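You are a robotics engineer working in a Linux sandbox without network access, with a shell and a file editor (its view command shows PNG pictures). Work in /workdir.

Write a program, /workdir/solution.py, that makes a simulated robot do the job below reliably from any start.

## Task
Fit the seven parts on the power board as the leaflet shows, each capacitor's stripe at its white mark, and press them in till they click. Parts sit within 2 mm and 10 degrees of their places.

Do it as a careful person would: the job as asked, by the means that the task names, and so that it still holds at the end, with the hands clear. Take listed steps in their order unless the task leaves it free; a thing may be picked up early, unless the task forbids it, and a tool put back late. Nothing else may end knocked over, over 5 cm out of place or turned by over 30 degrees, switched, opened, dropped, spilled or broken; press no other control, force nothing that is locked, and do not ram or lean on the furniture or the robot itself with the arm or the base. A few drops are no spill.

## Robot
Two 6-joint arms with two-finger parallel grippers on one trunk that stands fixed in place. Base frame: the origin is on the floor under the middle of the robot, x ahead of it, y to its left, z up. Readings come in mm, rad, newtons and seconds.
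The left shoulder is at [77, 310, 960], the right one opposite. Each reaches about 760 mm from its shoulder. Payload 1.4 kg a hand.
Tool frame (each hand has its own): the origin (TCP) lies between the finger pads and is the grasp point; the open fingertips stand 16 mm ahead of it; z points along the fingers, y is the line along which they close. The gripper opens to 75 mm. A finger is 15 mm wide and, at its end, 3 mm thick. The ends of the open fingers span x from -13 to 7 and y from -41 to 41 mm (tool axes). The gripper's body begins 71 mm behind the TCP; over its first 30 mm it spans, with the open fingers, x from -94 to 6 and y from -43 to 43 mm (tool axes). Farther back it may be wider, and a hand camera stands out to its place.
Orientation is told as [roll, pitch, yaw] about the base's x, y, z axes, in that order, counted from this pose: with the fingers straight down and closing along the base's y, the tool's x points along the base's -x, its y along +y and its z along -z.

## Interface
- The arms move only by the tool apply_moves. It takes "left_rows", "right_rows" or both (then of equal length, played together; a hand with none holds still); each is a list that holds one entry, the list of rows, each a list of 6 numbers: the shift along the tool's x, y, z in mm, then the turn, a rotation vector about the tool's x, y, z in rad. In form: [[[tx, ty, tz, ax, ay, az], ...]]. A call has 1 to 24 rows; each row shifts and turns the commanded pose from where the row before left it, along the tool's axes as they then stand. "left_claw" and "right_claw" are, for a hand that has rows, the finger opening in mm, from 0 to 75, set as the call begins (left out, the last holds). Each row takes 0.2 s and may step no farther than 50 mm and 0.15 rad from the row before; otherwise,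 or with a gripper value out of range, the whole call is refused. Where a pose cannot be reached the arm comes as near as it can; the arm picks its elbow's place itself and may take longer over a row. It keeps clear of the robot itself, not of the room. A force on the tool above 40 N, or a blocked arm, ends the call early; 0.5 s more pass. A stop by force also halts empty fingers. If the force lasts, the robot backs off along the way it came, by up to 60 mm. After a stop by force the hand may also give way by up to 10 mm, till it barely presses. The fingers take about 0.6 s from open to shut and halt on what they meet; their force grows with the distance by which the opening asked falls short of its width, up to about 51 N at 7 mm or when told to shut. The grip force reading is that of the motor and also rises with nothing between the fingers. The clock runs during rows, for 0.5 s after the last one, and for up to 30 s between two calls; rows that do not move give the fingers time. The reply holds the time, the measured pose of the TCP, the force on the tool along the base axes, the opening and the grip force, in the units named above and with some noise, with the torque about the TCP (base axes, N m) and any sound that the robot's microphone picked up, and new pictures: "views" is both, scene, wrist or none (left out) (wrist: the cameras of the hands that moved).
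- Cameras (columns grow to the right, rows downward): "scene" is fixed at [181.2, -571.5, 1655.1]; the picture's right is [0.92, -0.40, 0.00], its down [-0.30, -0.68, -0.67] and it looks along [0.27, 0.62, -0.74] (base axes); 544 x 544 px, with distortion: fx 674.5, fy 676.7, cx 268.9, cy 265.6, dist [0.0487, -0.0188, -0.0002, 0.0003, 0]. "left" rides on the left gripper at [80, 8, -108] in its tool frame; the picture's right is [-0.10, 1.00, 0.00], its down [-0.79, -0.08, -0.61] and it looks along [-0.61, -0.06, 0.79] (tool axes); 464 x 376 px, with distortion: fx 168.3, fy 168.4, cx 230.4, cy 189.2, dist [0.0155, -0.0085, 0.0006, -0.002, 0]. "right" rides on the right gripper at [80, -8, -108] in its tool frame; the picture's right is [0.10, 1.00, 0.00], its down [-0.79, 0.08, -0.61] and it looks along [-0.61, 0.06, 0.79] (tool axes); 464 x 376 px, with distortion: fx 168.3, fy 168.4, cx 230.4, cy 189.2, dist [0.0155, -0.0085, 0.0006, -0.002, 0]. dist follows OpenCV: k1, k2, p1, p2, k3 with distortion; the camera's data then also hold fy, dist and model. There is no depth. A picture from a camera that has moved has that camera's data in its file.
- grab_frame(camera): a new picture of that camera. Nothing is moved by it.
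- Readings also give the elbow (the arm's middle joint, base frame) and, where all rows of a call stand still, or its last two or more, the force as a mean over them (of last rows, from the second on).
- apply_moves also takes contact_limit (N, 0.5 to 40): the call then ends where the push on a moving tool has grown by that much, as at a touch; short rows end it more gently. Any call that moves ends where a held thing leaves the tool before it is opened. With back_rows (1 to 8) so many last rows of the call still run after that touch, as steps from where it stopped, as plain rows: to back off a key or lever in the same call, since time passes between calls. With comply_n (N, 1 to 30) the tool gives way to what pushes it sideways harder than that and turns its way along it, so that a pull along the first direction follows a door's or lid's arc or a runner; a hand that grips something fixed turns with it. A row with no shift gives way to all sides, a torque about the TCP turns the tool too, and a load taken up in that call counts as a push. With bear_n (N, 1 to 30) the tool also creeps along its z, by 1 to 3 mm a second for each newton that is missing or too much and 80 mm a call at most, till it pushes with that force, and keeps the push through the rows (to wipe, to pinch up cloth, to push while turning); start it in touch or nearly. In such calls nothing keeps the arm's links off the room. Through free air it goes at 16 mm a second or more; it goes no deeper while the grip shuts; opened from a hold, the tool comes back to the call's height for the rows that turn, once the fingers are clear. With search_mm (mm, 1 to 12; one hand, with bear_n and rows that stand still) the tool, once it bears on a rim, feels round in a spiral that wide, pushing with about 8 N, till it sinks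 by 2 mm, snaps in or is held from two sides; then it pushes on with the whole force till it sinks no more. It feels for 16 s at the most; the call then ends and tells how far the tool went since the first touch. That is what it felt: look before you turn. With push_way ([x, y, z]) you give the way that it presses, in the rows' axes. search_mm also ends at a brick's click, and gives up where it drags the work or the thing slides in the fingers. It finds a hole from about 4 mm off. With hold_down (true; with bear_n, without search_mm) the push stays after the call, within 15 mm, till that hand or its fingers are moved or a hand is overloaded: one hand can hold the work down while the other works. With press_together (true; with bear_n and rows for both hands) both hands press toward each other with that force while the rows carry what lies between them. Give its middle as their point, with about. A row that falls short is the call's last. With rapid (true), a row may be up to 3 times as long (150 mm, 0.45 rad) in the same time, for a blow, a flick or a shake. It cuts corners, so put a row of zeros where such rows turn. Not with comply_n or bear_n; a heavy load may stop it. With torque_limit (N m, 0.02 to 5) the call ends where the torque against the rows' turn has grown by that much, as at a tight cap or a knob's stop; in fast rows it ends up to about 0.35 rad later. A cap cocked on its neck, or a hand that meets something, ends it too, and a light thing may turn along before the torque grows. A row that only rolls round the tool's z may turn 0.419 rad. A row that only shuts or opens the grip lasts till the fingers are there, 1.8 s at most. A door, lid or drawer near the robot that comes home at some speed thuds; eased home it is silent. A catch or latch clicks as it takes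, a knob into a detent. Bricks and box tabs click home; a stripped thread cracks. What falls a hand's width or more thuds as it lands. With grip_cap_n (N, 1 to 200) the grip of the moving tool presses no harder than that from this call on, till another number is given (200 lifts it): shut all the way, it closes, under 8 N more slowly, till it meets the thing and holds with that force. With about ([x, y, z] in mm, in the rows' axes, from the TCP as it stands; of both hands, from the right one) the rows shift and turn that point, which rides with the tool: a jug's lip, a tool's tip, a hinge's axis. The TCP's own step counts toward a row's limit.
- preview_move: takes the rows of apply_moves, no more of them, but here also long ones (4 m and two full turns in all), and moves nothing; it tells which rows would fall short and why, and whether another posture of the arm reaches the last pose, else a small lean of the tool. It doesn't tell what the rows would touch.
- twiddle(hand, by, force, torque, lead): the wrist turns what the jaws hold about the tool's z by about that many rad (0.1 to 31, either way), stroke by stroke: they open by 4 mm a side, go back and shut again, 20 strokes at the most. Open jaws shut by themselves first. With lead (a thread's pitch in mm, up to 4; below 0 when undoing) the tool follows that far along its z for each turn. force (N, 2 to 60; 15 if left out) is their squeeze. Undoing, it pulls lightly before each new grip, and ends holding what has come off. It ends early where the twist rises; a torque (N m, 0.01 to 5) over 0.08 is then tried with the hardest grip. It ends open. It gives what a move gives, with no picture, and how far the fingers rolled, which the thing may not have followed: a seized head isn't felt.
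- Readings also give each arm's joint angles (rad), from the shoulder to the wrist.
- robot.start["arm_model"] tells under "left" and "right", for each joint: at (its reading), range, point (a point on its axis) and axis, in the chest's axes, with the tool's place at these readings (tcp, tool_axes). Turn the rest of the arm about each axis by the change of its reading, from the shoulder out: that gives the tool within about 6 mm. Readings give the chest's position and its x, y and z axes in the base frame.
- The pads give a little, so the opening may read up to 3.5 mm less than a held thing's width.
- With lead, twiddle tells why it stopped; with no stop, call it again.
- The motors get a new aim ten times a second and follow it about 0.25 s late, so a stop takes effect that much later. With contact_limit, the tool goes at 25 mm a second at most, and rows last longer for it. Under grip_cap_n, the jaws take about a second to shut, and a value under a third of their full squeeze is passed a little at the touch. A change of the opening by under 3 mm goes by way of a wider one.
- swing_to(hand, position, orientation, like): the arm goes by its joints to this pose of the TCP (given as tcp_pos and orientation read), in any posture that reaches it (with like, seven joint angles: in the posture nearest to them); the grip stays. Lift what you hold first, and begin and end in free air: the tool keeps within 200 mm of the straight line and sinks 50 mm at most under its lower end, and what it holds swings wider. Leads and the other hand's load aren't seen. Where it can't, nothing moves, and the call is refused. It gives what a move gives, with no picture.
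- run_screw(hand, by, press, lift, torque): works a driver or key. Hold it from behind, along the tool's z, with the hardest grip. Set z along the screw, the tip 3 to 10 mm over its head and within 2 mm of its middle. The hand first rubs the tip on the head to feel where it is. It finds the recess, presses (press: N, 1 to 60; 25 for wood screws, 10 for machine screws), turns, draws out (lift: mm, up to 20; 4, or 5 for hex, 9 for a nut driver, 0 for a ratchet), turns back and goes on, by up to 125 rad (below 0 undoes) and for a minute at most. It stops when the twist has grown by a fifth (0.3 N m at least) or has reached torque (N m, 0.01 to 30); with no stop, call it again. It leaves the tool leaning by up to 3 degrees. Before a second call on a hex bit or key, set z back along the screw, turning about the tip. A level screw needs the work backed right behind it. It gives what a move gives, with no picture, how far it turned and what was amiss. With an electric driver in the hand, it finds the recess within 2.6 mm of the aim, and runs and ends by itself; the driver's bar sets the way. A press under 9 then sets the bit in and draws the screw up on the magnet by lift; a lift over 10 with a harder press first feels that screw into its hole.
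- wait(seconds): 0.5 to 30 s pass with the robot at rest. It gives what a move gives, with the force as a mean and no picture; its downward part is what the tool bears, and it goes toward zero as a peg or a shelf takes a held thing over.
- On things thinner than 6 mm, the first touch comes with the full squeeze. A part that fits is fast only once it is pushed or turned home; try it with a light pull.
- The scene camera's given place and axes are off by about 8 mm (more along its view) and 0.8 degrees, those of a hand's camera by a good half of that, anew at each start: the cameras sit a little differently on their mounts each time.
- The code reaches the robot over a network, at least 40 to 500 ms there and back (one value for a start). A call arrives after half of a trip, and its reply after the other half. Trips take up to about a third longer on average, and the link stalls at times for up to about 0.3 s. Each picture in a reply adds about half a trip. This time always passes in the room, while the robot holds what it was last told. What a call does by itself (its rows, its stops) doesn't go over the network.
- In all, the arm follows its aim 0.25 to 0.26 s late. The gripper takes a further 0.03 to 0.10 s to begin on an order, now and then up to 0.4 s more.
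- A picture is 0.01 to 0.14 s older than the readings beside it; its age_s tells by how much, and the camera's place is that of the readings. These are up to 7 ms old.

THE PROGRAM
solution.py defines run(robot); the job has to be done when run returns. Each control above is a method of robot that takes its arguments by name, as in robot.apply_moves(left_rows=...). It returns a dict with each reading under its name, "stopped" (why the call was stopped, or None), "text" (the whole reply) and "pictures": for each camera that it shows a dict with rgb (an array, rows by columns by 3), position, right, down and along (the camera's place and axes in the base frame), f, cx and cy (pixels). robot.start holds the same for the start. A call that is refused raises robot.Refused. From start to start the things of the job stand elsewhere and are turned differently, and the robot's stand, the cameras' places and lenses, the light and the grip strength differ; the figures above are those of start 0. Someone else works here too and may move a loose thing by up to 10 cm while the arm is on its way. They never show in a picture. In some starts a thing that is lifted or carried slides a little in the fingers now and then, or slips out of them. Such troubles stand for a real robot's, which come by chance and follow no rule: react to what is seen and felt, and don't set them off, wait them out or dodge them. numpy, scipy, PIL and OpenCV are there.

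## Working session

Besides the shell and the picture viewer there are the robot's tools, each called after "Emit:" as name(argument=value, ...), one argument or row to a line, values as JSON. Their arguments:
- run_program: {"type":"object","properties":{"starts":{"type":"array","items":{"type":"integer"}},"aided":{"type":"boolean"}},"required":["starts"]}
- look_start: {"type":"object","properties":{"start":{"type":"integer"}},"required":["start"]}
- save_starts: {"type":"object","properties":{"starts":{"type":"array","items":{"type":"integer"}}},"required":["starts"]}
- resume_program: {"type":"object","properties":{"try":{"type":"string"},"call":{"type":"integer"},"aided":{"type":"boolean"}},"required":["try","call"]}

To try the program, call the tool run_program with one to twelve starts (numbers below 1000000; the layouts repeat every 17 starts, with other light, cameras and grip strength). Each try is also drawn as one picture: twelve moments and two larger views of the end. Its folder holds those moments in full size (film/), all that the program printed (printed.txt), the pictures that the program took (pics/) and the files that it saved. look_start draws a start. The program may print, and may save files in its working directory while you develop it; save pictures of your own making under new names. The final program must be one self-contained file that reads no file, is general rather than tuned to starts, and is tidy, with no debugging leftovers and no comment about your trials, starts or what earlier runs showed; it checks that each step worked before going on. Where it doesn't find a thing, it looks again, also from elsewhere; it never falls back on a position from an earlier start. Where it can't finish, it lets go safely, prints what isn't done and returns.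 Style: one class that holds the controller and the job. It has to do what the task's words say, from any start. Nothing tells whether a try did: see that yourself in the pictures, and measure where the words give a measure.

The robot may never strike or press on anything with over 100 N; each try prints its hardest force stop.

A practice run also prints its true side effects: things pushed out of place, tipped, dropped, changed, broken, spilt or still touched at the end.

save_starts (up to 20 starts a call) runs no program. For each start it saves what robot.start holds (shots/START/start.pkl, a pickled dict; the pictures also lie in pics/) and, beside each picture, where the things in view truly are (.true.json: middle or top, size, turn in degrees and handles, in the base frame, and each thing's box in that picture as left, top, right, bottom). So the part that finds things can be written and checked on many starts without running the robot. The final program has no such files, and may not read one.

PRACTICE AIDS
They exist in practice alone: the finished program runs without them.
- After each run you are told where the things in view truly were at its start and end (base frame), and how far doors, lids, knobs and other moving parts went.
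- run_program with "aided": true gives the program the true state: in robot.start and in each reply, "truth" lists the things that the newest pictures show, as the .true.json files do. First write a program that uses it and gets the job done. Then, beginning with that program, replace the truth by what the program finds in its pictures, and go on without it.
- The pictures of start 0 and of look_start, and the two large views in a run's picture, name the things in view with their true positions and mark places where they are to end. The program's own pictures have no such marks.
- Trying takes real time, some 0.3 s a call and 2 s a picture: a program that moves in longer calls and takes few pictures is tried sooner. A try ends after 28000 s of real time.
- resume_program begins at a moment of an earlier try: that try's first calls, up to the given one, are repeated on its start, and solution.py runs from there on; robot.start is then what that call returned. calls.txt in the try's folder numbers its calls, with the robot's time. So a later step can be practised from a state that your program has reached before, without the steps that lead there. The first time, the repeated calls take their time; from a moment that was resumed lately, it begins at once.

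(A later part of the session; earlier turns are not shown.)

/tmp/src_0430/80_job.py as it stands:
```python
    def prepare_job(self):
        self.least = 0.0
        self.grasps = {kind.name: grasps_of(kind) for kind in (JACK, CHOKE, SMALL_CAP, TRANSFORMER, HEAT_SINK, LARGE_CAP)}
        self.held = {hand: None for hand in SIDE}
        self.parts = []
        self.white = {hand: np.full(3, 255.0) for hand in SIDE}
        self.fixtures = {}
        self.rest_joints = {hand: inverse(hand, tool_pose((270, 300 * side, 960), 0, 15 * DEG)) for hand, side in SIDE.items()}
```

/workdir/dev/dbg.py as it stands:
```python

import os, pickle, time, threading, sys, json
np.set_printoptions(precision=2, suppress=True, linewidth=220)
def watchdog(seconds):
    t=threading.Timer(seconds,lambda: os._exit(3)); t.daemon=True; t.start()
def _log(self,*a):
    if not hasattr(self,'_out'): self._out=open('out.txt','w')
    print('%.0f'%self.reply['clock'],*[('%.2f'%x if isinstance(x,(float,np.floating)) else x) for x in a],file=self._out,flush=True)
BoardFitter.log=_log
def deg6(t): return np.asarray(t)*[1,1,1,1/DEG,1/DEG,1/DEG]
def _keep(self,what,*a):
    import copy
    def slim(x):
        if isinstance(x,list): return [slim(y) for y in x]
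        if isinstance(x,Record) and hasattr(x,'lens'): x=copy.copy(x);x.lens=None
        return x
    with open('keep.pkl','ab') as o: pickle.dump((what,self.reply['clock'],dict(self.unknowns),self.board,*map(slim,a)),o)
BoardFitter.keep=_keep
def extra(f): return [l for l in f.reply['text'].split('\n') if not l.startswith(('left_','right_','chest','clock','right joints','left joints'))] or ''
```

```bash
cd /workdir && cat src/68_choose.py src/70_hold.py
```

```text
    # ------------------------------------------------------------ choosing grasps

    def posture_costs(self, hand, tools, far):
        """Rates a stack of tool poses that are reached from the poses far; inf where the arm can't take them."""
        q, before = self.rough_joints(hand, tools), self.rough_joints(hand, far)
        margin, elbow = np.minimum(leeway(q), leeway(before)), np.minimum(q, before)[:, 2]
        costs = 0.06 / np.maximum(margin, 0.01) + 0.15 / np.maximum(elbow - 0.3, 0.01)
        for failed in self.shunned[hand]:
            costs += 3 * np.exp(-((q - failed) ** 2).sum(1) / 0.2)
        return np.where((margin > 0.09) & (elbow > 0.5), costs, np.inf)

    def grasp_costs(self, hand, frame, grasps, room, back, skip=None):
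        """Rates grasps on a part at frame, with the fingers open by room; inf where they can't be taken.

        The tool must also be able to stand back by that shift, or along its own axis if back is a number."""
        tools = frame @ grasps["tool"]
        lean = np.arccos(np.clip(-tools[:, 2, 2], -1, 1))
        costs = self.posture_costs(hand, tools, tools @ shift(z=-back) if np.isscalar(back) else pose(None, back) @ tools)
        tips = carry(tools, np.array([(FLAT_X, 0, TIP_Z), (FINGER_BACK[-1], 0, TIP_Z)]))
        costs[(lean > 57 * DEG) | (self.fixed_gap(tips).min(1) < -0.3)] = np.inf
        costs += (lean / (45 * DEG)) ** 2 + 40 / grasps["area"]
        tested, gaps = self.some_of(costs, 2500), np.full(len(grasps), -1.0)
        for width in np.unique(grasps["width"][tested]):
            some = tested[grasps["width"][tested] == width]
            gaps[some] = self.hand_gaps(hand, tools[some], round(width + room), skip, BODY_MARGIN)
        return costs + np.where(gaps > -0.3, 3 / np.maximum(gaps, 1.2) + 3 * np.maximum(1.2 - gaps, 0), np.inf)

    def pick_options(self, part, hand, frame):
        """The grasps by which a hand can pick a part up from this pose, and their costs."""
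        kind, up = part.kind, frame[2, :3]
        if kind.round and abs(up[2]) < 0.9:
            grasps = spun(self.grasps[kind.name], [math.atan2(up[0], -up[1])])
        else:
            grasps = self.all_grasps(kind)
        upward = up @ grasps["tool"][:, :3, :3]
        some = (upward[:, 2] < -0.5) & (abs(upward[:, 1]) < 0.65)
        costs = self.grasp_costs(hand, frame, grasps[some], APPROACH_ROOM, STAND_OFF, part) + (upward[some, 1] / 0.3) ** 2
        return grasps[some][costs < np.inf], costs[costs < np.inf]

    def seats(self, part):
        """The poses, in the board's frame, in which a part sits right."""
        return [shift(*part.place) @ pose(rot_z(spin)) for spin in (0, math.pi)[:1 + part.kind.half_turn]]

    def seat_costs(self, part, hand, grasps):
        """Rates grasps for setting a part into the board, for each of its seats."""
        kind, tools = part.kind, grasps["tool"]
        offset = (grasps["centre"] - kind.tips.mean(0)) * (1, 1, 0)
        lever = norm(np.cross(offset, tools[:, :3, 1]), axis=1)
        extra = (lever / 4) ** 2 + kind.round * (1 + tools[:, 1, 0]) * 0.6
        return np.array([self.grasp_costs(hand, self.board @ seat, grasps, RELEASE_ROOM, HOVER * UP, part) + extra
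                         for seat in self.seats(part)])

    def some_of(self, costs, count, spread=1.5):
        """Numbers of some of the options that can be taken; the cheaper are the likelier."""
        chosen = np.argsort(costs - spread * self.chance.gumbel(size=len(costs)))[:count]
        return chosen[costs[chosen] < np.inf]

    def all_grasps(self, kind):
        grasps = self.grasps[kind.name]
        return spun(grasps, np.arange(0, 180, 22.5) * DEG) if kind.round else grasps

    def seat_options(self, part, hand, count):
        """Some of the grasps by which a hand can set a part into the board, and their costs."""
        grasps = self.all_grasps(part.kind)
        grasps = grasps[grasps["tool"][:, 2, 2] < -0.5]
        costs = self.seat_costs(part, hand, grasps).min(0)
        some = self.some_of(costs, count)
        return grasps[some], costs[some]

    def passing_costs(self, hand, give, takes):
        return passing_costs(hand, give, takes, self.eye(OTHER[hand])[:3, 3])

    def aloft_costs(self, hand, tools):
        """Rates tool poses for work in the air: low over the table, so that a part that drops doesn't go far."""
        corners = carry(tools, np.vstack([hand_boxes(hand, 0)[0], (0, 0, TIP_Z), -WRIST_TO_TCP]))
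        spare = np.minimum(corners[..., 2] - BOARD_Z - 45, corners[..., 0] - TRUNK_X - 15) - (45, 35, 15, 20, 5, 45)
        costs = self.posture_costs(hand, tools, tools @ shift(z=-STAND_OFF)) + (tools[:, 2, 3] - BOARD_Z - 60) / 150
        return np.where(spare.min(1) > 0, costs, np.inf)

    def aloft_poses(self, hand):
        """Tool poses between the robot and the board, turned every way, with their costs."""
        costs = self.aloft_costs(hand, self.aloft)
        return self.aloft[costs < np.inf], costs[costs < np.inf]

    def meeting(self, hand, poses, across, opening):
        """The best of a hand's poses for meeting the other hand, which is to stand at across from it."""
        tools, costs = poses
        costs = costs + self.aloft_costs(OTHER[hand], tools @ across)
        for k in np.argsort(costs)[:8]:
            aims = [(hand, tools[k])] + [(OTHER[hand], tools[k] @ across @ shift(z=-back)) for back in (0, STAND_OFF)]
            joints = [self.joints_for(*aim) for aim in aims]
            if costs[k] == np.inf or any(q is None for q in joints):
                continue
            giver, *takers = (self.stance(arm, q, opening) for (arm, _), q in zip(aims, joints))
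            if (min(self.room_gap(stance) for stance in (giver, *takers)) > 20
                    and min(self.arms_gap(giver, taker, hands=False) for taker in takers) > 30):
                return Record(cost=costs[k], joints=joints[0])
        return None

    def best_pass(self, part, hand, gives, costs, passes):
        """The cheapest plan to pass a part on from one of the grasps gives and into the board; None if there is none."""
        some_gives = self.some_of(costs, 120 if passes == 1 else 20)
        gives, costs, count = gives[some_gives], costs[some_gives], min(PAIRS // len(some_gives), 3000)
        if passes == 1:
            takes, later = self.seat_options(part, OTHER[hand], count)
        else:
            takes = self.chance.choice(self.all_grasps(part.kind), count)
            later = 40 / takes["area"]
        totals = costs[:, None] + [self.passing_costs(hand, give, takes) for give in gives] + later + passes * PASSING
        if passes == 2:
            some, (ends, last) = self.some_of(totals.min(0), 120, 0.5), self.seat_options(part, hand, 200)
            onward = [np.min(last + self.passing_costs(OTHER[hand], take, ends), initial=np.inf) for take in takes[some]]
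            takes, totals = takes[some], totals[:, some] + onward
        poses, plans, tried = self.aloft_poses(hand), [], []
        for flat in np.argsort(totals, None)[:600]:
            number, take, cost = flat // len(takes), takes[flat % len(takes)], totals.flat[flat]
            if cost == np.inf or len(tried) > 60 or any(plan.cost < cost + 1.5 for plan in plans):
                break
            across = inv(gives[number]["tool"]) @ take["tool"]
            if all(norm(across[:3, :3] - old) > 0.3 for old in tried):
                tried.append(across[:3, :3])
                meeting = self.meeting(hand, poses, across, take["width"] + APPROACH_ROOM)
                if meeting:
                    plans.append(Record(cost=cost + meeting.cost, hand=hand, number=some_gives[number], take=take,
                                        joints=meeting.joints, seat=None))
        return min(plans, key=lambda plan: plan.cost, default=None)

    def plan(self, part, options, may_lay_down):
        """The cheapest way of a part into the board; options tells for each hand the grasps it may begin with.

        The plan names the hand, the grasp's number and what comes next: the seat, the other hand's grasp, or
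        neither, if the part is first to be laid down where it is easier to get at."""
        options, plans = {hand: some for hand, some in options.items() if len(some[0])}, []
        for hand, (grasps, costs) in options.items():
            totals = costs + self.seat_costs(part, hand, grasps)
            seat, number = np.unravel_index(totals.argmin(), totals.shape)
            plans.append(Record(cost=totals.min(), hand=hand, number=number, take=None, seat=self.seats(part)[seat]))
            if may_lay_down:
                plans.append(Record(cost=costs.min() + LAYING_DOWN + 4 * part.laid_down, hand=hand,
                                    number=costs.argmin(), take=None, seat=None))
        for passes in (1, 2):
            for hand, (grasps, costs) in sorted(options.items(), key=lambda option: option[1][1].min()):
                if all(plan.cost > costs.min() + 2 + passes * (PASSING + 3) for plan in plans):
                    plans += filter(None, [self.best_pass(part, hand, grasps, costs, passes)])
        return min((plan for plan in plans if plan.cost < np.inf), key=lambda plan: plan.cost, default=None)

    def laying_options(self, hand):
        """Poses on the free table in which a hand can lay down what it holds, and their costs."""
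        held = self.held[hand]
        kind, grasp = held.part.kind, grasp_of(held.part.kind, held.grip)
        ground = map_points(TABLE_Z + 40)[::12, ::12]
        spare = cv2.distanceTransform(self.open_table.astype(np.uint8), cv2.DIST_L2, 3)[::12, ::12] * MAP_STEP
        for box in self.fixtures.values():
            spare = np.minimum(spare, box_distance(carry(box.back, ground), box.half + (0, 0, 40)))
        for part in self.parts_near(ground):
            spare = np.minimum(spare, norm(ground - part.pose[:3, 3], axis=2) - 25)
        free = (spare > 30) & (ground[..., 0] < 520)
        places, roomy = ground[free], 40 / spare[free]
        ways = kind.rests[1:]
        if kind.round:
            ways = np.cross(UP, held.grip[1, :3]) * np.array([[1], [-1]])
        frames, costs = [], []
        for way, yaw, drop in itertools.product(ways, range(0, 360, 30), (1, 5, 12)):
            rotation = rot_z(yaw * DEG) @ turn_between(unit(way), UP)
            origin = -rotation @ kind.middle * (1, 1, 0) + (drop - 40 - (kind.points @ rotation[2]).min()) * UP
            for k in self.some_of(roomy, 8):
                frames.append(pose(rotation, places[k] + origin))
                costs.append(roomy[k] + 0.4 * drop + 2 * (angle_between(way, held.upward) > 20 * DEG))
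        if not frames:
            raise Mishap("there is no free place on the table")
        frames = np.array(frames)
        return frames, costs + self.grasp_costs(hand, frames, np.tile(grasp, len(frames)), RELEASE_ROOM, HOVER * UP)

    def best_laying(self, hand):
        """The pose in which to lay a part down so that it is easiest to get into the board from there."""
        part = self.held[hand].part
        frames, costs = self.laying_options(hand)
        some, options, origins = self.some_of(costs, 16, 0.6), {}, {}
        if not len(some):
            raise Mishap(f"the {hand} hand can't lay the {part.kind.name} down")
        for picker in SIDE:
            picks = [self.pick_options(part, picker, frames[k]) for k in some]
            origins[picker] = np.repeat(some, [len(grasps) for grasps, _ in picks])
            options[picker] = np.hstack([grasps for grasps, _ in picks]), np.hstack([c for _, c in picks]) + costs[origins[picker]]
        plan = self.plan(part, options, False)
        return frames[origins[plan.hand][plan.number] if plan else costs.argmin()]

    # ------------------------------------------------------------ a part in the hand

    def hand_shot(self, hand, view, step=0.5):
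        """A shot of the part that a hand holds, in that hand's tool frame."""
        held, other = self.held[hand], inv(view.other) @ self.eye(view.hand)
        kind = held.part.kind
        shot = make_shot(view, self.eye(hand) if view.hand == hand else other, carry(held.grip, kind.middle),
                         kind.radius + 9, step)
        shot.cover = np.minimum(self.own_hand(view, shot.rays, 0.8, shot.turned),
                                finger_depth(shot.rays, other @ shot.turned, view.other_opening, 1.5))
        shot.slip = 0.1 if view.hand == hand else 2.5
        return shot

    def line_up(self, view):
        """Corrects where a view has the other hand, by the part that this holds."""
        held = self.held[OTHER[view.hand]]
        for reach in (6, 1.5):
            move = lined_up(held.part.kind, held.grip, self.hand_shot(OTHER[view.hand], view, 0.9), reach)
            view.other = view.other @ pose(None, move)

    def check_grip(self, hand, view):
        """Follows small shifts of a part in the fingers; after a larger one it has to be inspected anew."""
        held = self.held[hand]
        kind = held.part.kind
        fit = refine(kind, held.grip, [self.hand_shot(hand, view)], holding_prior(kind, held.anchor, 0.8, 0.015, 0.1),
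                     (1, 0.5, 0, 0))
        off = apart(kind, fit.pose, held.anchor)
        self.log("grip", hand, kind.name, deg6(off), "miss", fit.miss, fit.area, fit.cost, self.versus(kind, self.tool(hand) @ fit.pose))  #DBG
        self.keep("grip", hand, [view], held.anchor, fit.pose, kind.name)  #DBG
        held.grip = fit.pose
        if norm(off[:3]) > 2.5 or abs(off[4]) > 3 * DEG:
            held.doubt = 1.0
            raise Mishap(f"the {kind.name} has shifted in the fingers")

    def show(self, hand, side):
        """Turns a side of the held part, given in the tool's frame, to the other hand's camera. Gives both views."""
        held, other = self.held[hand], OTHER[hand]
        tools, costs = self.aloft_poses(hand)
        costs = (costs - 4 * tools[:, :3, :3] @ side @ unit((-0.3, -0.8 * SIDE[hand], 0.55))
                 + 0.4 * abs(self.rough_joints(hand, tools) - self.joints[hand]).max(1))
        for q in (self.joints_for(hand, tools[k]) for k in np.argsort(costs)[:30]):
            if q is not None and self.room_gap(self.stance(hand, q)) > 20:
                self.travel(hand, q, views="wrist")
                break
        own, tool = self.look(hand), self.tool(hand)
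        centre, facing = carry(tool @ held.grip, held.part.kind.middle), tool[:3, :3] @ side
        q = self.viewpoint(other, centre, lambda eye: norm(eye - centre) / 70 - 4 * unit(eye - centre) @ facing,
                           (95, 115, 145), (10, 25, 40, 55), held.part.kind.radius + 2)
        if q is None:
            self.shunned[hand].append(self.joints[hand])
            raise Mishap(f"the {other} hand's camera gets no view of the {held.part.kind.name}")
        self.travel(other, q, views="wrist")
        view = self.look(other)
        self.line_up(view)
        return [own, view]

    def inspect(self, hand):
        """Shows the held part to the other hand's camera till it is sure how the part sits in the fingers."""
        held = self.held[hand]
        part, kind, seen = held.part, held.part.kind, [unit(self.eye(hand)[:3, 3])]
        for _ in range(4):
            ratings = ((SIDES @ np.transpose(seen)).max(1) + 0.6 * SIDES[:, 1] ** 2 + 4 * ramp(-SIDES[:, 2], 0.2, 0.8)
                       + 2 * kind.round * SIDES @ held.grip[:3, 1])
            views = self.show(hand, SIDES[ratings.argmin()])
            seen.append(unit((inv(views[1].other) @ self.eye(OTHER[hand]))[:3, 3] - carry(held.grip, kind.middle)))
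            shots, fits = [self.hand_shot(hand, view) for view in views], []
            ways = part.ways + [Record(turn=twin, cost=SURE) for twin in kind.twins]
            for way, lean in itertools.product(ways, (0, -0.25, 0.25) if held.doubt >= 1 else [0]):
                anchor = held.grip @ way.turn
                hold = pinch_of(kind, anchor)
                if (way is ways[0] or not lean) and hold.width == held.width:
                    anchor = centred(kind, anchor)
                    prior = holding_prior(kind, anchor, 0.8 + 2 * held.doubt, 0.02 + 0.2 * held.doubt, 0.4)
                    fits.append(refine(kind, nudged(kind, anchor, lean * np.eye(6)[4]), shots, prior, (2, 1, 0.5, 0, 0)))
                    fits[-1].cost += way.cost
            best = weigh(part, fits)
            self.log("inspect", kind.name, deg6(apart(kind, best.pose, held.grip)), "sd", deg6(np.sqrt(np.diag(best.spread))), "miss", best.miss, best.area, [int(fit.cost) for fit in fits], [int(way.cost) for way in part.ways], best.slips[1], self.versus(kind, self.tool(hand) @ best.pose))  #DBG
            self.keep("inspect", hand, views, held.grip, best.pose, kind.name)  #DBG
            held.grip = held.anchor = best.pose
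            stripe_seen = not kind.round or (seen @ held.grip[:3, 1]).min() < -0.6
            if stripe_seen and len(part.ways) == 1:
                break
        if not stripe_seen:
            raise Mishap(f"the {kind.name}'s stripe isn't to be seen")
        held.doubt = 0.0

    # ------------------------------------------------------------ taking and giving

    def confirm(self, part, views):
        """Checks in new views that a part still lies in its place. Gives its pose as they tell it."""
        kind, before = part.kind, part.pose
        centre = carry(before, kind.middle)
        older = [view for view, _, _ in self.views_of(centre, part.views, 2)]
        shots = [self.table_shot(view, centre, kind.radius + 9, 0.65, part) for view in views[::-1] + older]
        for number, shot in enumerate(shots):
            shot.slip = 0.3 if number < len(views) else 2.0
        fits = [refine(kind, before @ way.turn, shots, lying_prior(kind, 0.02, 1.0), (2, 1, 0.5, 0, 0))
                for way in (part.ways if len(views) == 1 else part.ways[:1])]
        for fit, way in zip(fits, part.ways):
            fit.alone = compare(kind, pose(None, fit.slips[0]) @ fit.pose, shots[0], slopes=False)
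            fit.cost = way.cost + EVIDENCE * fit.alone.cost
        best = weigh(part, fits) if len(views) == 1 else fits[0]
        self.log("confirm", kind.name, deg6(apart(kind, best.pose, before)), "miss", best.miss, best.alone.miss, best.alone.area, best.alone.cost, [int(way.cost) for way in part.ways], self.versus(kind, best.pose))  #DBG
        self.keep("confirm", views[0].hand, views[-1:], before, best.pose, kind.name)  #DBG
        if best.alone.area > 80 and best.alone.cost > -0.5 * best.alone.area:
            raise Moved(f"the {kind.name} isn't where it was")
        part.pose = best.pose
        if norm(turn_of(followed(kind, np.eye(4), before, best.pose))) > 25 * DEG:
            raise Mishap(f"the {kind.name} lies otherwise than it seemed")
        return best.pose

    def offered(self, hand, views):
        """The pose of the part that the other hand holds out, as this hand's new views tell it."""
        held = self.held[OTHER[hand]]
        kind = held.part.kind
        if len(views) == 1:
            self.line_up(views[0])
        else:
            views[-1].other = inv(self.tool(hand)) @ self.camera(views[0]) @ inv(self.eye(hand)) @ views[0].other
        shots = [self.hand_shot(OTHER[hand], view) for view in views]
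        for shot in shots:
            shot.slip = 0.3
        trust = trusting(2.2, 2.2, 2.2, 0.015, 0.015, 0.015)
        fit = refine(kind, held.grip, shots, lambda frame: (apart(kind, frame, held.grip), trust), (1.5, 1, 0.5, 0, 0))
        self.log("offered", kind.name, deg6(apart(kind, fit.pose, held.grip)), "lined", twist_of(inv(self.tool(OTHER[hand])) @ self.tool(hand) @ views[-1].other)[:3], "sd", np.sqrt(np.diag(fit.spread))[:3], "miss", fit.miss, fit.area, fit.cost)  #DBG
        self.keep("offered", OTHER[hand], views[-1:], held.grip, fit.pose, kind.name)  #DBG
        return self.tool(hand) @ views[-1].other @ fit.pose

    def close_on(self, hand, hold):
        """Shuts the fingers, gently at first. Tells whether they have the part by this pinch."""
        self.set_claw(hand, 0, 5, grip_cap_n=6)
        self.log("closing", hand, self.opening(hand), hold.width)  #DBG
        self.set_claw(hand, 0, 2, grip_cap_n=hold.force)
        self.log("closed", hand, self.opening(hand), hold.width, self.reply[hand + "_gripper_force"], self.force(hand))  #DBG
        return abs(self.opening(hand) + 1.0 - hold.width) < 2.0

    def take(self, part, hand, grasp, frame, locate):
        """Grips a part that is expected at frame; locate tells its pose from new views."""
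        kind, target, lead, views = part.kind, frame @ grasp["tool"], 0.0, []
        hold = pinch_of(kind, inv(grasp["tool"]))
        self.claw[hand] = hold.width + APPROACH_ROOM
        self.travel(hand, self.joints_near(hand, target @ shift(z=-STAND_OFF)), views="wrist")
        try:
            for short in (13, 0):
                views.append(self.look(hand))
                seen = locate(views)
                target, frame = followed(kind, target, frame, seen), seen
                lead = self.approach(hand, target @ shift(z=-short), -16 * target[:3, 2], lead, 2 if short else 3)
            if not self.close_on(hand, hold):
                self.shunned[hand].append(self.joints[hand])
                self.set_claw(hand, hold.width + APPROACH_ROOM)
                raise Mishap(f"the {hand} hand's fingers missed the {kind.name}")
        except Mishap:
            self.straight(hand, target @ shift(z=-STAND_OFF))
            raise
        grip = centred(kind, inv(self.tool(hand)) @ frame)
        self.held[hand] = Record(part=part, width=hold.width, grip=grip, anchor=grip, upward=frame[2, :3], doubt=0.0)

    def pick(self, part):
        options = {hand: self.pick_options(part, hand, part.pose) for hand in SIDE}
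        plan = self.plan(part, options, True)
        if plan is None:
            self.forget_side(self.hand_for(part.pose[:3, 3]))
            raise Mishap(f"no hand gets at the {part.kind.name}")
        hand, kind = plan.hand, part.kind
        self.log("PICK", kind.name, hand, plan.cost, "seat" if plan.seat is not None else "pass" if plan.take is not None else "lay", options[hand][0][plan.number]["width"], options[hand][0][plan.number]["area"], (part.pose @ options[hand][0][plan.number]["tool"])[:3, 2])  #DBG
        try:
            self.take(part, hand, options[hand][0][plan.number], part.pose, functools.partial(self.confirm, part))
        except Moved:
            self.forget_side(self.hand_for(part.pose[:3, 3]))
            raise
        upright, part.pose = part.pose[2, 2] > 0.99, None
        self.held[hand].doubt = 0.3 if not upright else 0.05 * (kind.round or len(part.ways) > 1)
        if ALWAYS: self.held[hand].doubt += 0.01  #DBG
        self.lift(hand, step=6.0)

    def hand_over(self, hand, plan):
        held, other = self.held[hand], OTHER[hand]
        self.travel(hand, plan.joints, views="wrist")
        self.check_grip(hand, self.look(hand))
        try:
            self.take(held.part, other, plan.take, self.tool(hand) @ held.grip, functools.partial(self.offered, other))
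        except Mishap:
            self.shunned[hand].append(plan.joints)
            held.doubt = 0.3
            raise
        self.held[hand], self.held[other].doubt = None, 0.1
        self.set_claw(hand, held.width + RELEASE_ROOM)
        self.withdraw(hand)

    def lay_down(self, hand, frame):
        held = self.held[hand]
        target = frame @ inv(held.grip)
        self.travel(hand, self.joints_near(hand, shift(z=HOVER) @ target))
        self.approach(hand, target, 16 * UP, self.approach(hand, shift(z=10) @ target, 16 * UP, tries=2), 1)
        self.held[hand], held.part.last_seen = None, frame[:3, 3]
        held.part.laid_down += 1
        self.set_claw(hand, held.width + RELEASE_ROOM)
        self.lift(hand)
```

```bash
cd /workdir && cat src/75_insert.py src/80_job.py dev/lib.py
```

```text
    # ------------------------------------------------------------ setting a part into the board

    def parts_mask(self, hand, view):
        """The pixels of a hand's view in which its fingers, its part and the seated parts hide the board."""
        rays, camera, held = view.lens.rays[::2, ::2], self.camera(view), self.held[hand]
        hidden = self.own_hand(view, rays) < np.inf
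        frames = [(part.kind, part.pose) for part in self.parts if part.seated]
        for kind, frame in frames + [(held.part.kind, self.tool(hand) @ held.grip)]:
            hidden |= cast(grown(kind, 2.0), rays, inv(frame) @ camera)[1] >= 0
        return cv2.resize(hidden.astype(np.uint8), view.lens.size, interpolation=cv2.INTER_NEAREST) > 0

    def aim_at(self, hand, seat):
        """Holds the part just over its seat and looks. Gives the seat's pose as this hand's camera has it."""
        self.straight(hand, shift(z=17) @ self.board @ seat @ inv(self.held[hand].grip), views="wrist")
        view = self.look(hand)
        seen = self.sight_board(view, hidden=self.parts_mask(hand, view))
        self.check_grip(hand, view)
        return (self.camera(view) @ inv(view.on_board) if seen else self.board) @ seat

    def feel_in(self, hand, seat, lead):
        """Lowers the pins onto the board, rubs them round in a spiral so that they drop into their holes, and presses.

        lead is what the joints are to be led by; gives a better one."""
        rows, phase = [(0, 0, z, 0, (0, 0, 0)) for z in (12, 10.5, 9, 8, 8, 5.5, 3)], self.chance.uniform(0, 2 * math.pi)
        for k in range(14):
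            x, y, _ = rot_z(phase + k * 60 * DEG)[:, 0] * math.sin((k + 1) * 12 * DEG) ** 0.7
            rows.append((2.5 * x, 2.5 * y, 3, 4 * DEG * math.sin(1.37 * k + 0.7), (0.45 * x, 0.45 * y, -1.5)))
        rows += [(0, 0, 0, 0, (0, 0, -push)) for push in (3.5, 5)]
        aims, commands, side = [self.joints[hand]], [], np.zeros(6)
        for x, y, z, yaw, force in rows:
            aims.append(self.joints_near(hand, seat @ pose(rot_z(yaw), (x, y, z)) @ inv(self.held[hand].grip)))
            side = np.clip(side + (aims[-1] - aims[-2]) / 0.001, -1, 1)
            commands.append(self.pushing(hand, aims[-1], seat[:3, 3], seat[:3, :3] @ force) + DEAD_BAND * side)
        self.drive({hand: [q + lead for q in commands[:5]]}, 0)
        self.log("  above", deg6(twist_of(inv(seat) @ self.tool(hand) @ self.held[hand].grip)), np.rint((aims[5] - self.joints[hand]) * 1e3), np.rint(lead * 1e3))  #DBG
        lead = np.clip(lead + 0.7 * (aims[5] - self.joints[hand]), -0.015, 0.015)
        self.drive({hand: [q + lead for q in commands[5:]]}, 0)
        self.log("  pressed", deg6(twist_of(inv(seat) @ self.tool(hand) @ self.held[hand].grip)), self.force(hand), self.heard)  #DBG
        return lead

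    def press(self, hand, point, forces):
        """Presses down at a point with these forces in turn, from where the arm stands."""
        q = self.joints[hand]
        self.drive({hand: [self.pushing(hand, q, point, -force * UP) for force in forces]}, 0)

    def clicked(self):
        """Tells whether the last thing heard is a part snapping in."""
        return bool(self.heard) and self.heard[-1] != "pop"

    def insert(self, hand, seat):
        held = self.held[hand]
        part, lead = held.part, np.zeros(6)
        self.travel(hand, self.joints_near(hand, shift(z=HOVER) @ self.board @ seat @ inv(held.grip)))
        self.heard = []
        try:
            for count in range(12):
                if count % 3 == 0:
                    frame = self.aim_at(hand, seat)
                spread = min(0.3 * count, 1.8)
                ray = (self.tool(hand) @ self.eye(hand))[:3, 3] - frame[:3, 3]
                aside = spread * (self.chance.normal() * unit(ray * (1, 1, 0)) + 0.5 * self.chance.normal(size=3) * (1, 1, 0))
                self.log("CYCLE", part.kind.name, count, aside)  #DBG
                lead = self.feel_in(hand, pose(None, aside) @ frame @ pose(rot_z(spread * 2 * DEG * self.chance.normal())), lead)
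                if not self.clicked() and (self.tool(hand) @ held.grip)[2, 3] < frame[2, 3] + 0.3:
                    self.press(hand, frame[:3, 3], (8, 11, 14))
                if self.clicked():
                    self.press(hand, frame[:3, 3], (4, 2.5))
                    if self.clicked():
                        return self.let_go(hand, seat)
            held.doubt, part.ways = 1.0, [Record(turn=turned, cost=0.0) for turned in [np.eye(4)] + part.kind.twins]
            self.shunned[hand].append(self.joints[hand])
            raise Mishap(f"the {part.kind.name} doesn't go into its holes")
        except Mishap:
            self.lift(hand)
            raise

    def let_go(self, hand, seat):
        """Opens the fingers as far as there is room, and leaves the seated part."""
        held, tool = self.held[hand], self.tool(hand)[None]
        part, self.held[hand] = held.part, None
        gaps = {room: self.hand_gaps(hand, shift(z=4) @ tool, round(held.width + room))[0] for room in (RELEASE_ROOM, 12, 18)}
        part.pose, part.seated = self.board @ seat, True
        self.set_claw(hand, held.width + max(room for room, gap in gaps.items() if gap > min(gaps[RELEASE_ROOM] - 0.5, 4)))
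        self.log("released", self.opening(hand), self.heard)  #DBG
        try:
            self.lift(hand)
        finally:
            part.fast = self.clicked()

    def press_home(self, part):
        """Presses on a seated part's top with the shut fingers."""
        top = np.r_[part.kind.tips.mean(0)[:2] * 0.5, part.kind.height]
        pokes = np.array([(tool_pose(top, yaw * DEG, pitch * DEG) @ shift(z=-TIP_Z), 0, 100, top)
                          for yaw in range(0, 360, 20) for pitch in (0, 15, 30)], GRASP)
        costs = {hand: self.grasp_costs(hand, part.pose, pokes, 0, HOVER * UP, part) for hand in SIDE}
        hand = min(SIDE, key=lambda hand: costs[hand].min())
        if costs[hand].min() == np.inf:
            raise Mishap(f"no hand gets at the {part.kind.name}'s top")
        target = part.pose @ pokes["tool"][costs[hand].argmin()]
        self.claw[hand] = 0.0
        self.travel(hand, self.joints_near(hand, shift(z=30) @ target))
        lead = self.approach(hand, shift(z=9) @ target, 16 * UP)
        self.heard = []
        way = self.against_friction(hand, [self.joints_near(hand, shift(z=z) @ target) for z in (6, 3, 0)], lead)
        self.drive({hand: way + [self.pushing(hand, way[-1], target[:3, 3], -force * UP) for force in (3, 6, 9)]})
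        self.lift(hand)
        part.fast = self.clicked()
        if not part.fast:
            self.shunned[hand].append(way[-1])
            raise Mishap(f"the {part.kind.name} doesn't click")

    # ------------------------------------------------------------ the job

    def prepare_job(self):
        self.chance = np.random.default_rng(0)
        self.grasps = {kind.name: grasps_of(kind) for kind in (JACK, CHOKE, SMALL_CAP, TRANSFORMER, HEAT_SINK, LARGE_CAP)}
        self.held = {hand: None for hand in SIDE}
        self.shunned = {hand: [] for hand in SIDE}
        self.parts = [Record(kind=kind, place=place, pose=None, last_seen=None, laid_down=0, seated=False, fast=False)
                      for kind, place in LEAFLET]
        self.white = {hand: np.full(3, 255.0) for hand in SIDE}
        self.fixtures = {}
        self.open_table = np.zeros((len(MAP_Y), len(MAP_X)), bool)
        self.rest_joints = {hand: inverse(hand, tool_pose((270, 300 * side, 960), 0, 15 * DEG)) for hand, side in SIDE.items()}
        self.aloft = np.tile(np.eye(4), (12000, 1, 1))
        self.aloft[:, :3, :3] = Rotation.from_quat(self.chance.normal(size=(12000, 4))).as_matrix()
        self.aloft[:, :3, 3] = self.chance.uniform((300, -120, 855), (420, 120, 960), (12000, 3))

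    def advance(self, part):
        """Takes a part one step on its way into the board."""
        hand = self.holder(part)
        if part.seated:
            self.press_home(part)
        elif hand is None and part.pose is None:
            self.find_again(part)
        elif hand is None:
            self.pick(part)
        elif self.held[hand].doubt:
            self.inspect(hand)
        else:
            plan = self.plan(part, {hand: (grasp_of(part.kind, self.held[hand].grip)[None], np.zeros(1))}, True)
            self.log("PLAN", part.kind.name, hand, plan.cost, "seat" if plan.seat is not None else ("pass", plan.take["width"], plan.take["area"], self.passing_costs(hand, grasp_of(part.kind, self.held[hand].grip), plan.take[None])) if plan.take is not None else "lay", grasp_of(part.kind, self.held[hand].grip)["area"])  #DBG
            if plan.seat is not None:
                self.insert(hand, plan.seat)
            elif plan.take is not None:
                self.hand_over(hand, plan)
            else:
                self.lay_down(hand, self.best_laying(hand))

    def attempt(self, step, *arguments):
        """Tells whether a step worked, and prints why if it didn't."""
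        try:
            step(*arguments)
        except (Mishap, self.robot.Refused) as mishap:
            print(f"Setback: {mishap}.")
            self.log("!!!", mishap)  #DBG
            return False
        return True

    def fit(self, part):
        self.shunned, setbacks = {hand: [] for hand in SIDE}, 0
        self.log("=====", part.kind.name, time.process_time())  #DBG
        for _ in range(40):
            setbacks += not self.attempt(self.advance, part)
            if part.fast or setbacks > SETBACKS:
                break
            if self.reply["clock"] > LIMIT: break  #DBG
        for hand in SIDE:
            if self.held[hand]:
                self.attempt(self.put_away, hand)

    def put_away(self, hand):
        frames, costs = self.laying_options(hand)
        if costs.min() == np.inf:
            raise Mishap(f"the {hand} hand can't lay its part down")
        self.lay_down(hand, frames[costs.argmin()])

    def run(self):
        if any(self.attempt(self.survey) for _ in range(2)):
            self.attempt(self.find_parts, list(SIDE))
            for part in self.parts:
                if self.reply["clock"] > LIMIT: break  #DBG
                if not any(self.held.values()):
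                    self.fit(part)
            for hand in list(SIDE) * 2:
                self.attempt(self.park, hand)
        undone = [part.kind.name for part in self.parts if not part.fast]
        print("Not fitted: " + ", ".join(undone) + "." if undone else "All seven parts have clicked in.")


def run(robot):
    BoardFitter(robot).run()
import sys,glob,os
sys.path.insert(0,'/workdir/dev')
_src=''.join(open(f).read() for f in sorted(glob.glob('/workdir/src/*.py')))+open('/workdir/dev/dbg.py').read()
open('/tmp/lib_src.py','w').write(_src)
exec(compile(_src,'/tmp/lib_src.py','exec'))
from mont import mont
def offline(start,quiet=True):
    f=BoardFitter(Record(start=start))
    f.log=(lambda *a:None) if quiet else print
    return f
def tape(path):
    f=open(path if path.endswith('.pkl') else path+'/tape.pkl','rb');out=[]
    while True:
        try: out.append(pickle.load(f))
        except EOFError: return out
def show(kind,frame,shot,size=200,both=True):
    r=compare(kind,frame,shot,slopes=False);back=inv(OPPONENT).T
    to=lambda a:(255*np.clip(a@back,0,1)[...,::-1]**.8).astype(np.uint8)
    d,u=getattr(r,'drawn',(shot.image,shot.usable));d=to(d);d[~u]=d[~u]//2+np.uint8([0,0,90])
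    a=cv2.resize(to(shot.image),(size,size),interpolation=cv2.INTER_CUBIC)
    g=((np.arange(size)+.5)/size*len(shot.rays)-.5-shot.half)/shot.f
    dep,lab=cast(kind.solids,np.dstack(np.meshgrid(g,g)).astype(np.float32),inv(frame)@shot.camera)
    l=np.where(lab<0,-1,lab//FACES*4+np.where(lab%FACES>=14,3,np.minimum(lab%FACES,2)))
    for i,s in enumerate(kind.solids):
        if s.axis is not None: l[l==i*4+2]=i*4+1
    e=(l!=np.roll(l,1,0))|(l!=np.roll(l,1,1));e[::2,::2]=e[1::2,1::2]=False;b=a.copy();b[e]=(0,255,0)
    return [b,cv2.resize(d,(size,size),interpolation=cv2.INTER_CUBIC)] if both else [b]
KIND={k.name:k for k,_ in LEAFLET}
def as_truth(fit):
    """centre, tilt of a fit in the truth's terms"""
    k=fit.kind;c=carry(fit.pose,(0,0,(k.height-5)/2));return c,np.degrees(np.arccos(np.clip(fit.pose[2,2],-1,1)))
class Replay:
    """plays a tape back to the program, whatever it asks"""
    class Refused(Exception): pass
    def __init__(s,path): s.T=tape(path);s.start=s.T[0][4];s.n=0
    def __getattr__(s,name):
        def call(**k):
            s.n+=1;assert s.T[s.n][1]==name,(s.n,name,s.T[s.n][1]);return s.T[s.n][4]
        return call
RUNS={0:'010_start102',1:'010_start103',2:'011_start121',3:'010_start105',4:'010_start106',5:'010_start107',6:'010_start108',7:'010_start109',8:'010_start110',9:'011_start128',10:'010_start112',11:'010_start113',12:'011_start114',13:'011_start115',14:'011_start116',15:'011_start117',16:'011_start118'}
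def rows_of(f,h,k,start):
    F=[start]
    for w in k.get(h+'_rows',[[]])[0]: F.append(F[-1]@twist(np.array(w)))
    return F
def dataset(run):
    """fitter with the run's final calibration, and all its views (with tag, n, truth)"""
    run='/workdir/runs/'+RUNS.get(run,run);T=tape(run);f=offline(T[0][4]);V=[];f.T=T;f.paths={}
    for n,name,k,tag,r in T:
        if n:
            F={h:rows_of(f,h,k,f.command[h]) for h in SIDE if h+'_rows' in k};f.paths[n]=F
            f.absorb(r,() if r.get('stopped') else {h:[q for q in (inverse(h,x) for x in F[h][1:]) if q is not None] for h in F})
            for h in F: f.command[h]=f.stopped_at(h,F[h]) if r.get('stopped') else F[h][-1]
        for h,p in r.get('pictures',{}).items():
            if h in SIDE: v=f.view(h,p);v.tag=tag;v.n=n;v.truth=r.get('truth');V.append(v)
    c=pickle.load(open(run+'/cal.pkl','rb'));f.unknowns,f.board=c[:2]
    if len(c)>2: f.sightings,f.truth=c[2:4]
    return f,V
def overlay(v,cam,polys,scale=2,col=(0,0,255)):
    im=cv2.resize(v.rgb[...,::-1],None,fx=scale,fy=scale,interpolation=cv2.INTER_CUBIC)
    for P in polys:
        P=np.array(P,float);pts=np.vstack([np.linspace(a,b,40) for a,b in zip(P,np.roll(P,-1,0))])
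        for x,y in project(v.lens,cam,pts):
            if x>-900: cv2.circle(im,(int((x+.5)*scale),int((y+.5)*scale)),1,col,-1)
    return im
def ds(L):
    start,V,u,b,s,truth,tr=pickle.load(open(f'/tmp/ds{L}.pkl','rb'));f=offline(start);f.unknowns,f.board,f.sightings,f.truth,f.tr=u,b,s,truth,tr
    for v in V:
        v.lens=f.lens[v.hand];v.white=f.white[v.hand]=white_of(v.rgb,f.white[v.hand])
    return f,V
```

```bash
cd /workdir && cat dev/fake.py dev/lay.py && python3 - <<'E'
import pickle,json
s=pickle.load(open('shots/0/start.pkl','rb'))
for k,v in s.items():
    if k=='pictures': print(k,{n:{a:(b if a!='rgb' else b.shape) for a,b in p.items()} for n,p in v.items() if n=='left'})
    elif k not in('arm_model',): print(k,str(v)[:300])
t=json.load(open('dev/truth.json'));print(type(t));print(t['0'] if isinstance(t,dict) else t[0])
E
ls runs/014*/ | head -30; ls /tmp/*.pkl
```

```text
import sys,os,pickle,json,glob; sys.path.insert(0,'/workdir')
import solution as S, numpy as np
from scipy.spatial.transform import Rotation as Rot
class Fake:
    class Refused(Exception): pass
    def __init__(s,st):
        s.start=pickle.load(open(f'/workdir/shots/{st%17}/start.pkl','rb'));s.n=0;s.rows=0;s.pics=0
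        s.start['truth']=[t for f in glob.glob(f'/workdir/shots/{st%17}/pics/*.true.json') for t in json.load(open(f))['things']]
        s.T={h:S.pose(Rot.from_euler('xyz',s.start[h+'_orientation']).as_matrix()@S.DOWN,s.start[h+'_tcp_pos']) for h in S.SIDE}
    def rep(s):
        r=dict(s.start);r['pictures']=dict(r['pictures']);s.n+=1;r['clock']=s.n*.7+s.rows*.2;r['stopped']=None
        for h,g in S.SIDE.items():
            r[h+'_tcp_pos']=s.T[h][:3,3].tolist();r[h+'_orientation']=Rot.from_matrix(s.T[h][:3,:3]@S.DOWN).as_euler('xyz').tolist()
            q=S.inverse(h,s.T[h],-.2); assert q is not None
            r[h+'_joint angles']=[-g*q[0],q[1],0,q[2],q[3],np.pi/2+g*q[4],g*q[5]]
        return r
    def apply_moves(s,**k):
        s.pics+='views' in k
        for h in S.SIDE:
            s.rows+=len(k.get(h+'_rows',[[]])[0])
            for w in k.get(h+'_rows',[[]])[0]:
                m=3 if k.get("rapid") else 1; assert np.linalg.norm(w[:3])<=50*m and np.linalg.norm(w[3:])<=.15*m
                s.T[h]=s.T[h]@S.twist(w)
        return s.rep()
    def swing_to(s,**k): return s.rep()
    def grab_frame(s,**k): return s.rep()
    def wait(s,**k): return s.rep()
    def preview_move(s,**k): return s.rep()
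BOARD={2:(533,-54),8:(426,-7),4:(421,4),16:(450,0)};LEAF={8:(582,0,-6),4:(517,99,16)}
for st in map(int,sys.argv[1:]):
    def sb(self,v,*a,**k):
        self.board=S.pose(S.rot_z(-90*S.DEG),(*BOARD.get(st%17,(450,0)),S.BOARD_Z));v.on_board=np.linalg.inv(self.board)@self.camera(v);self.sightings.append(S.Record(hand=v.hand));return True
    def fl(self,v):
        x,y,a=LEAF.get(st%17,(700,0,0));self.fixtures["leaflet"]=S.fixture(S.pose(S.rot_z(a*S.DEG),(x,y,760))@S.shift(-10)@S.pose(S.rot_y(23*S.DEG))@S.shift(80,0,150),(80,214,155))
    def ident(self,place,views,kinds,reach=0):
        x=min(json.load(open('/workdir/dev/truth.json'))[str(st%17)],key=lambda x:np.linalg.norm(x['centre']-place));k=kinds[0]
        return [S.Record(kind=k,cost=0,pose=S.pose(S.rot_z(x['yaw']*S.DEG),(*x['centre'][:2],776)))]
    def fb(self,v): pass
    S.BoardFitter.identify=ident;S.BoardFitter.find_blocks=fb;S.BoardFitter.close_on=lambda *a:True
    if not hasattr(S,'_r'):
        S._r=S.refine
        def rf(kind,frame,*a):
            r=S._r(kind,frame,*a);r.pose=frame;return r
        S.refine=rf
    S.BoardFitter.sight_board=sb;S.BoardFitter.find_leaflet=fl
    os.makedirs(f'/tmp/f/start{st}',exist_ok=True);os.chdir(f'/tmp/f/start{st}');f=Fake(st);S.run(f);print(st,f.n,'calls',f.rows,'rows',f.pics,'pics',[l[:70] for l in open('out.txt') if '!!!' in l])
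import json,glob,pickle
ab={'barrel jack':'J','ring choke':'K','small capacitor':'s','transformer':'T','heat sink':'H','large capacitor':'L','right parts block':'BR','left parts block':'BL'}
for s in range(17):
    th={}
    for f in glob.glob(f'shots/{s}/pics/*.true.json'):
        for t in json.load(open(f))['things']: th[(t['name'],tuple(t['centre']))]=t
    print(s,' '.join(f"{ab.get(t['name'],t['name'])}({t['centre'][0]:.0f},{t['centre'][1]:.0f},{t['centre'][2]:.0f} y{t['yaw']:.0f}"+(f" t{t['tilt']}" if t['tilt'] else '')+')' for t in sorted(th.values(),key=lambda t:t['name']) if t['name'] in ab))
stopped None
text clock: 0.0
left_tcp_pos: [274.5, 451.4, 983.4]
left_orientation: [0.009, 0.002, 0.003]
left_ft_force: [0.5, -0.3, -0.8]
left_moment: [0.03, 0.0, 0.01]
left_grip_width: 75.0
left_gripper_force: 0.0
left_joint angles: [-0.525, 0.101, 0.0, 1.705, 1.332, 1.58, -0.522]
left_elbow: [101.8, 323.0, 1222.1]

clock 0.0
left_tcp_pos [274.5, 451.4, 983.4]
left_orientation [0.009, 0.002, 0.003]
left_ft_force [0.5, -0.3, -0.8]
left_moment [0.03, 0.0, 0.01]
left_grip_width 75.0
left_gripper_force 0.0
left_joint angles [-0.525, 0.101, 0.0, 1.705, 1.332, 1.58, -0.522]
left_elbow [101.8, 323.0, 1222.1]
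right_tcp_pos [252.9, -476.8, 983.3]
right_orientation [-0.014, 0.0, -0.005]
right_ft_force [-0.4, 0.5, 0.6]
right_moment [0.03, 0.01, -0.02]
right_grip_width 74.7
right_gripper_force 0.1
right_joint angles [-0.635, 0.082, 0.0, 1.726, 1.325, 1.581, -0.63]
right_elbow [93.7, -324.2, 1224.7]
chest position [-0.1, -0.0, 960.0]
chest axes [[1.0, 0.0004, 0.0], [-0.0004, 1.0, 0.0], [0.0, 0.0, 1.0]]
pictures {'left': {'position': array([ 195.2,  457.7, 1091.7]), 'right': array([0.0949, 0.9954, 0.0091]), 'down': array([ 0.7877, -0.0807,  0.6108]), 'along': array([ 0.6087, -0.0508, -0.7917]), 'f': 168.3, 'cx': 230.4, 'cy': 189.2, 'fy': 168.4, 'dist': array([ 0.0155, -0.0085,  0.0006, -0.002 ,  0.    ]), 'model': 'radial', 'age_s': 0.044, 'rgb': (376, 464, 3)}}
<class 'dict'>
[{'name': 'barrel jack', 'centre': [505.0, -135.0, 779.0], 'size': [22.0, 13.0, 16.0], 'yaw': -86.0, 'tilt': 0, 'foot_top_z': [771.0, 787.0]}, {'name': 'ring choke', 'centre': [361.0, 237.0, 782.0], 'size': [22.0, 14.0, 29.0], 'yaw': 45.0, 'tilt': 95, 'foot_top_z': [774.0, 791.0]}, {'name': 'small capacitor', 'centre': [361.0, -101.0, 773.0], 'size': [13.0, 13.0, 26.0], 'yaw': -94.0, 'tilt': 180, 'foot_top_z': [760.0, 786.0]}, {'name': 'small capacitor', 'centre': [402.0, -142.0, 785.0], 'size': [13.0, 13.0, 26.0], 'yaw': 4.0, 'tilt': 0, 'foot_top_z': [771.0, 798.0]}, {'name': 'transformer', 'centre': [446.0, 256.0, 786.0], 'size': [30.0, 26.0, 30.0], 'yaw': -70.0, 'tilt': 0, 'foot_top_z': [771.0, 801.0]}, {'name': 'heat sink', 'centre': [528.0, 220.0, 768.0], 'size': [24.0, 15.0, 32.0], 'yaw': -111.0, 'tilt': 108, 'foot_top_z': [756.0, 780.0]}, {'name': 'large capacitor', 'centre': [452.0, -138.0, 790.0], 'size': [22.0, 22.0, 36.0], 'yaw': -176.0, 'tilt': 0, 'foot_top_z': [771.0, 808.0]}]
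runs/014_start1700/:
calls.txt
film
film.png
keep.pkl
out.txt
pics
printed.txt
solution.py
tape.pkl

runs/014_start1701/:
calls.txt
film
film.png
keep.pkl
out.txt
pics
printed.txt
solution.py
tape.pkl

runs/014_start1703/:
calls.txt
film
film.png
keep.pkl
out.txt
pics
printed.txt
/tmp/cal14.pkl
/tmp/ds0.pkl
/tmp/ds1.pkl
/tmp/ds10.pkl
/tmp/ds11.pkl
/tmp/ds12.pkl
/tmp/ds13.pkl
/tmp/ds14.pkl
/tmp/ds15.pkl
/tmp/ds16.pkl
/tmp/ds2.pkl
/tmp/ds3.pkl
/tmp/ds4.pkl
/tmp/ds5.pkl
/tmp/ds6.pkl
/tmp/ds7.pkl
/tmp/ds8.pkl
/tmp/ds9.pkl
/tmp/fit0.pkl
/tmp/fit1.pkl
/tmp/fit10.pkl
/tmp/fit11.pkl
/tmp/fit12.pkl
/tmp/fit13.pkl
/tmp/fit14.pkl
/tmp/fit15.pkl
/tmp/fit16.pkl
/tmp/fit2.pkl
/tmp/fit3.pkl
/tmp/fit4.pkl
/tmp/fit5.pkl
/tmp/fit6.pkl
/tmp/fit7.pkl
/tmp/fit8.pkl
/tmp/fit9.pkl
/tmp/lag.pkl
```

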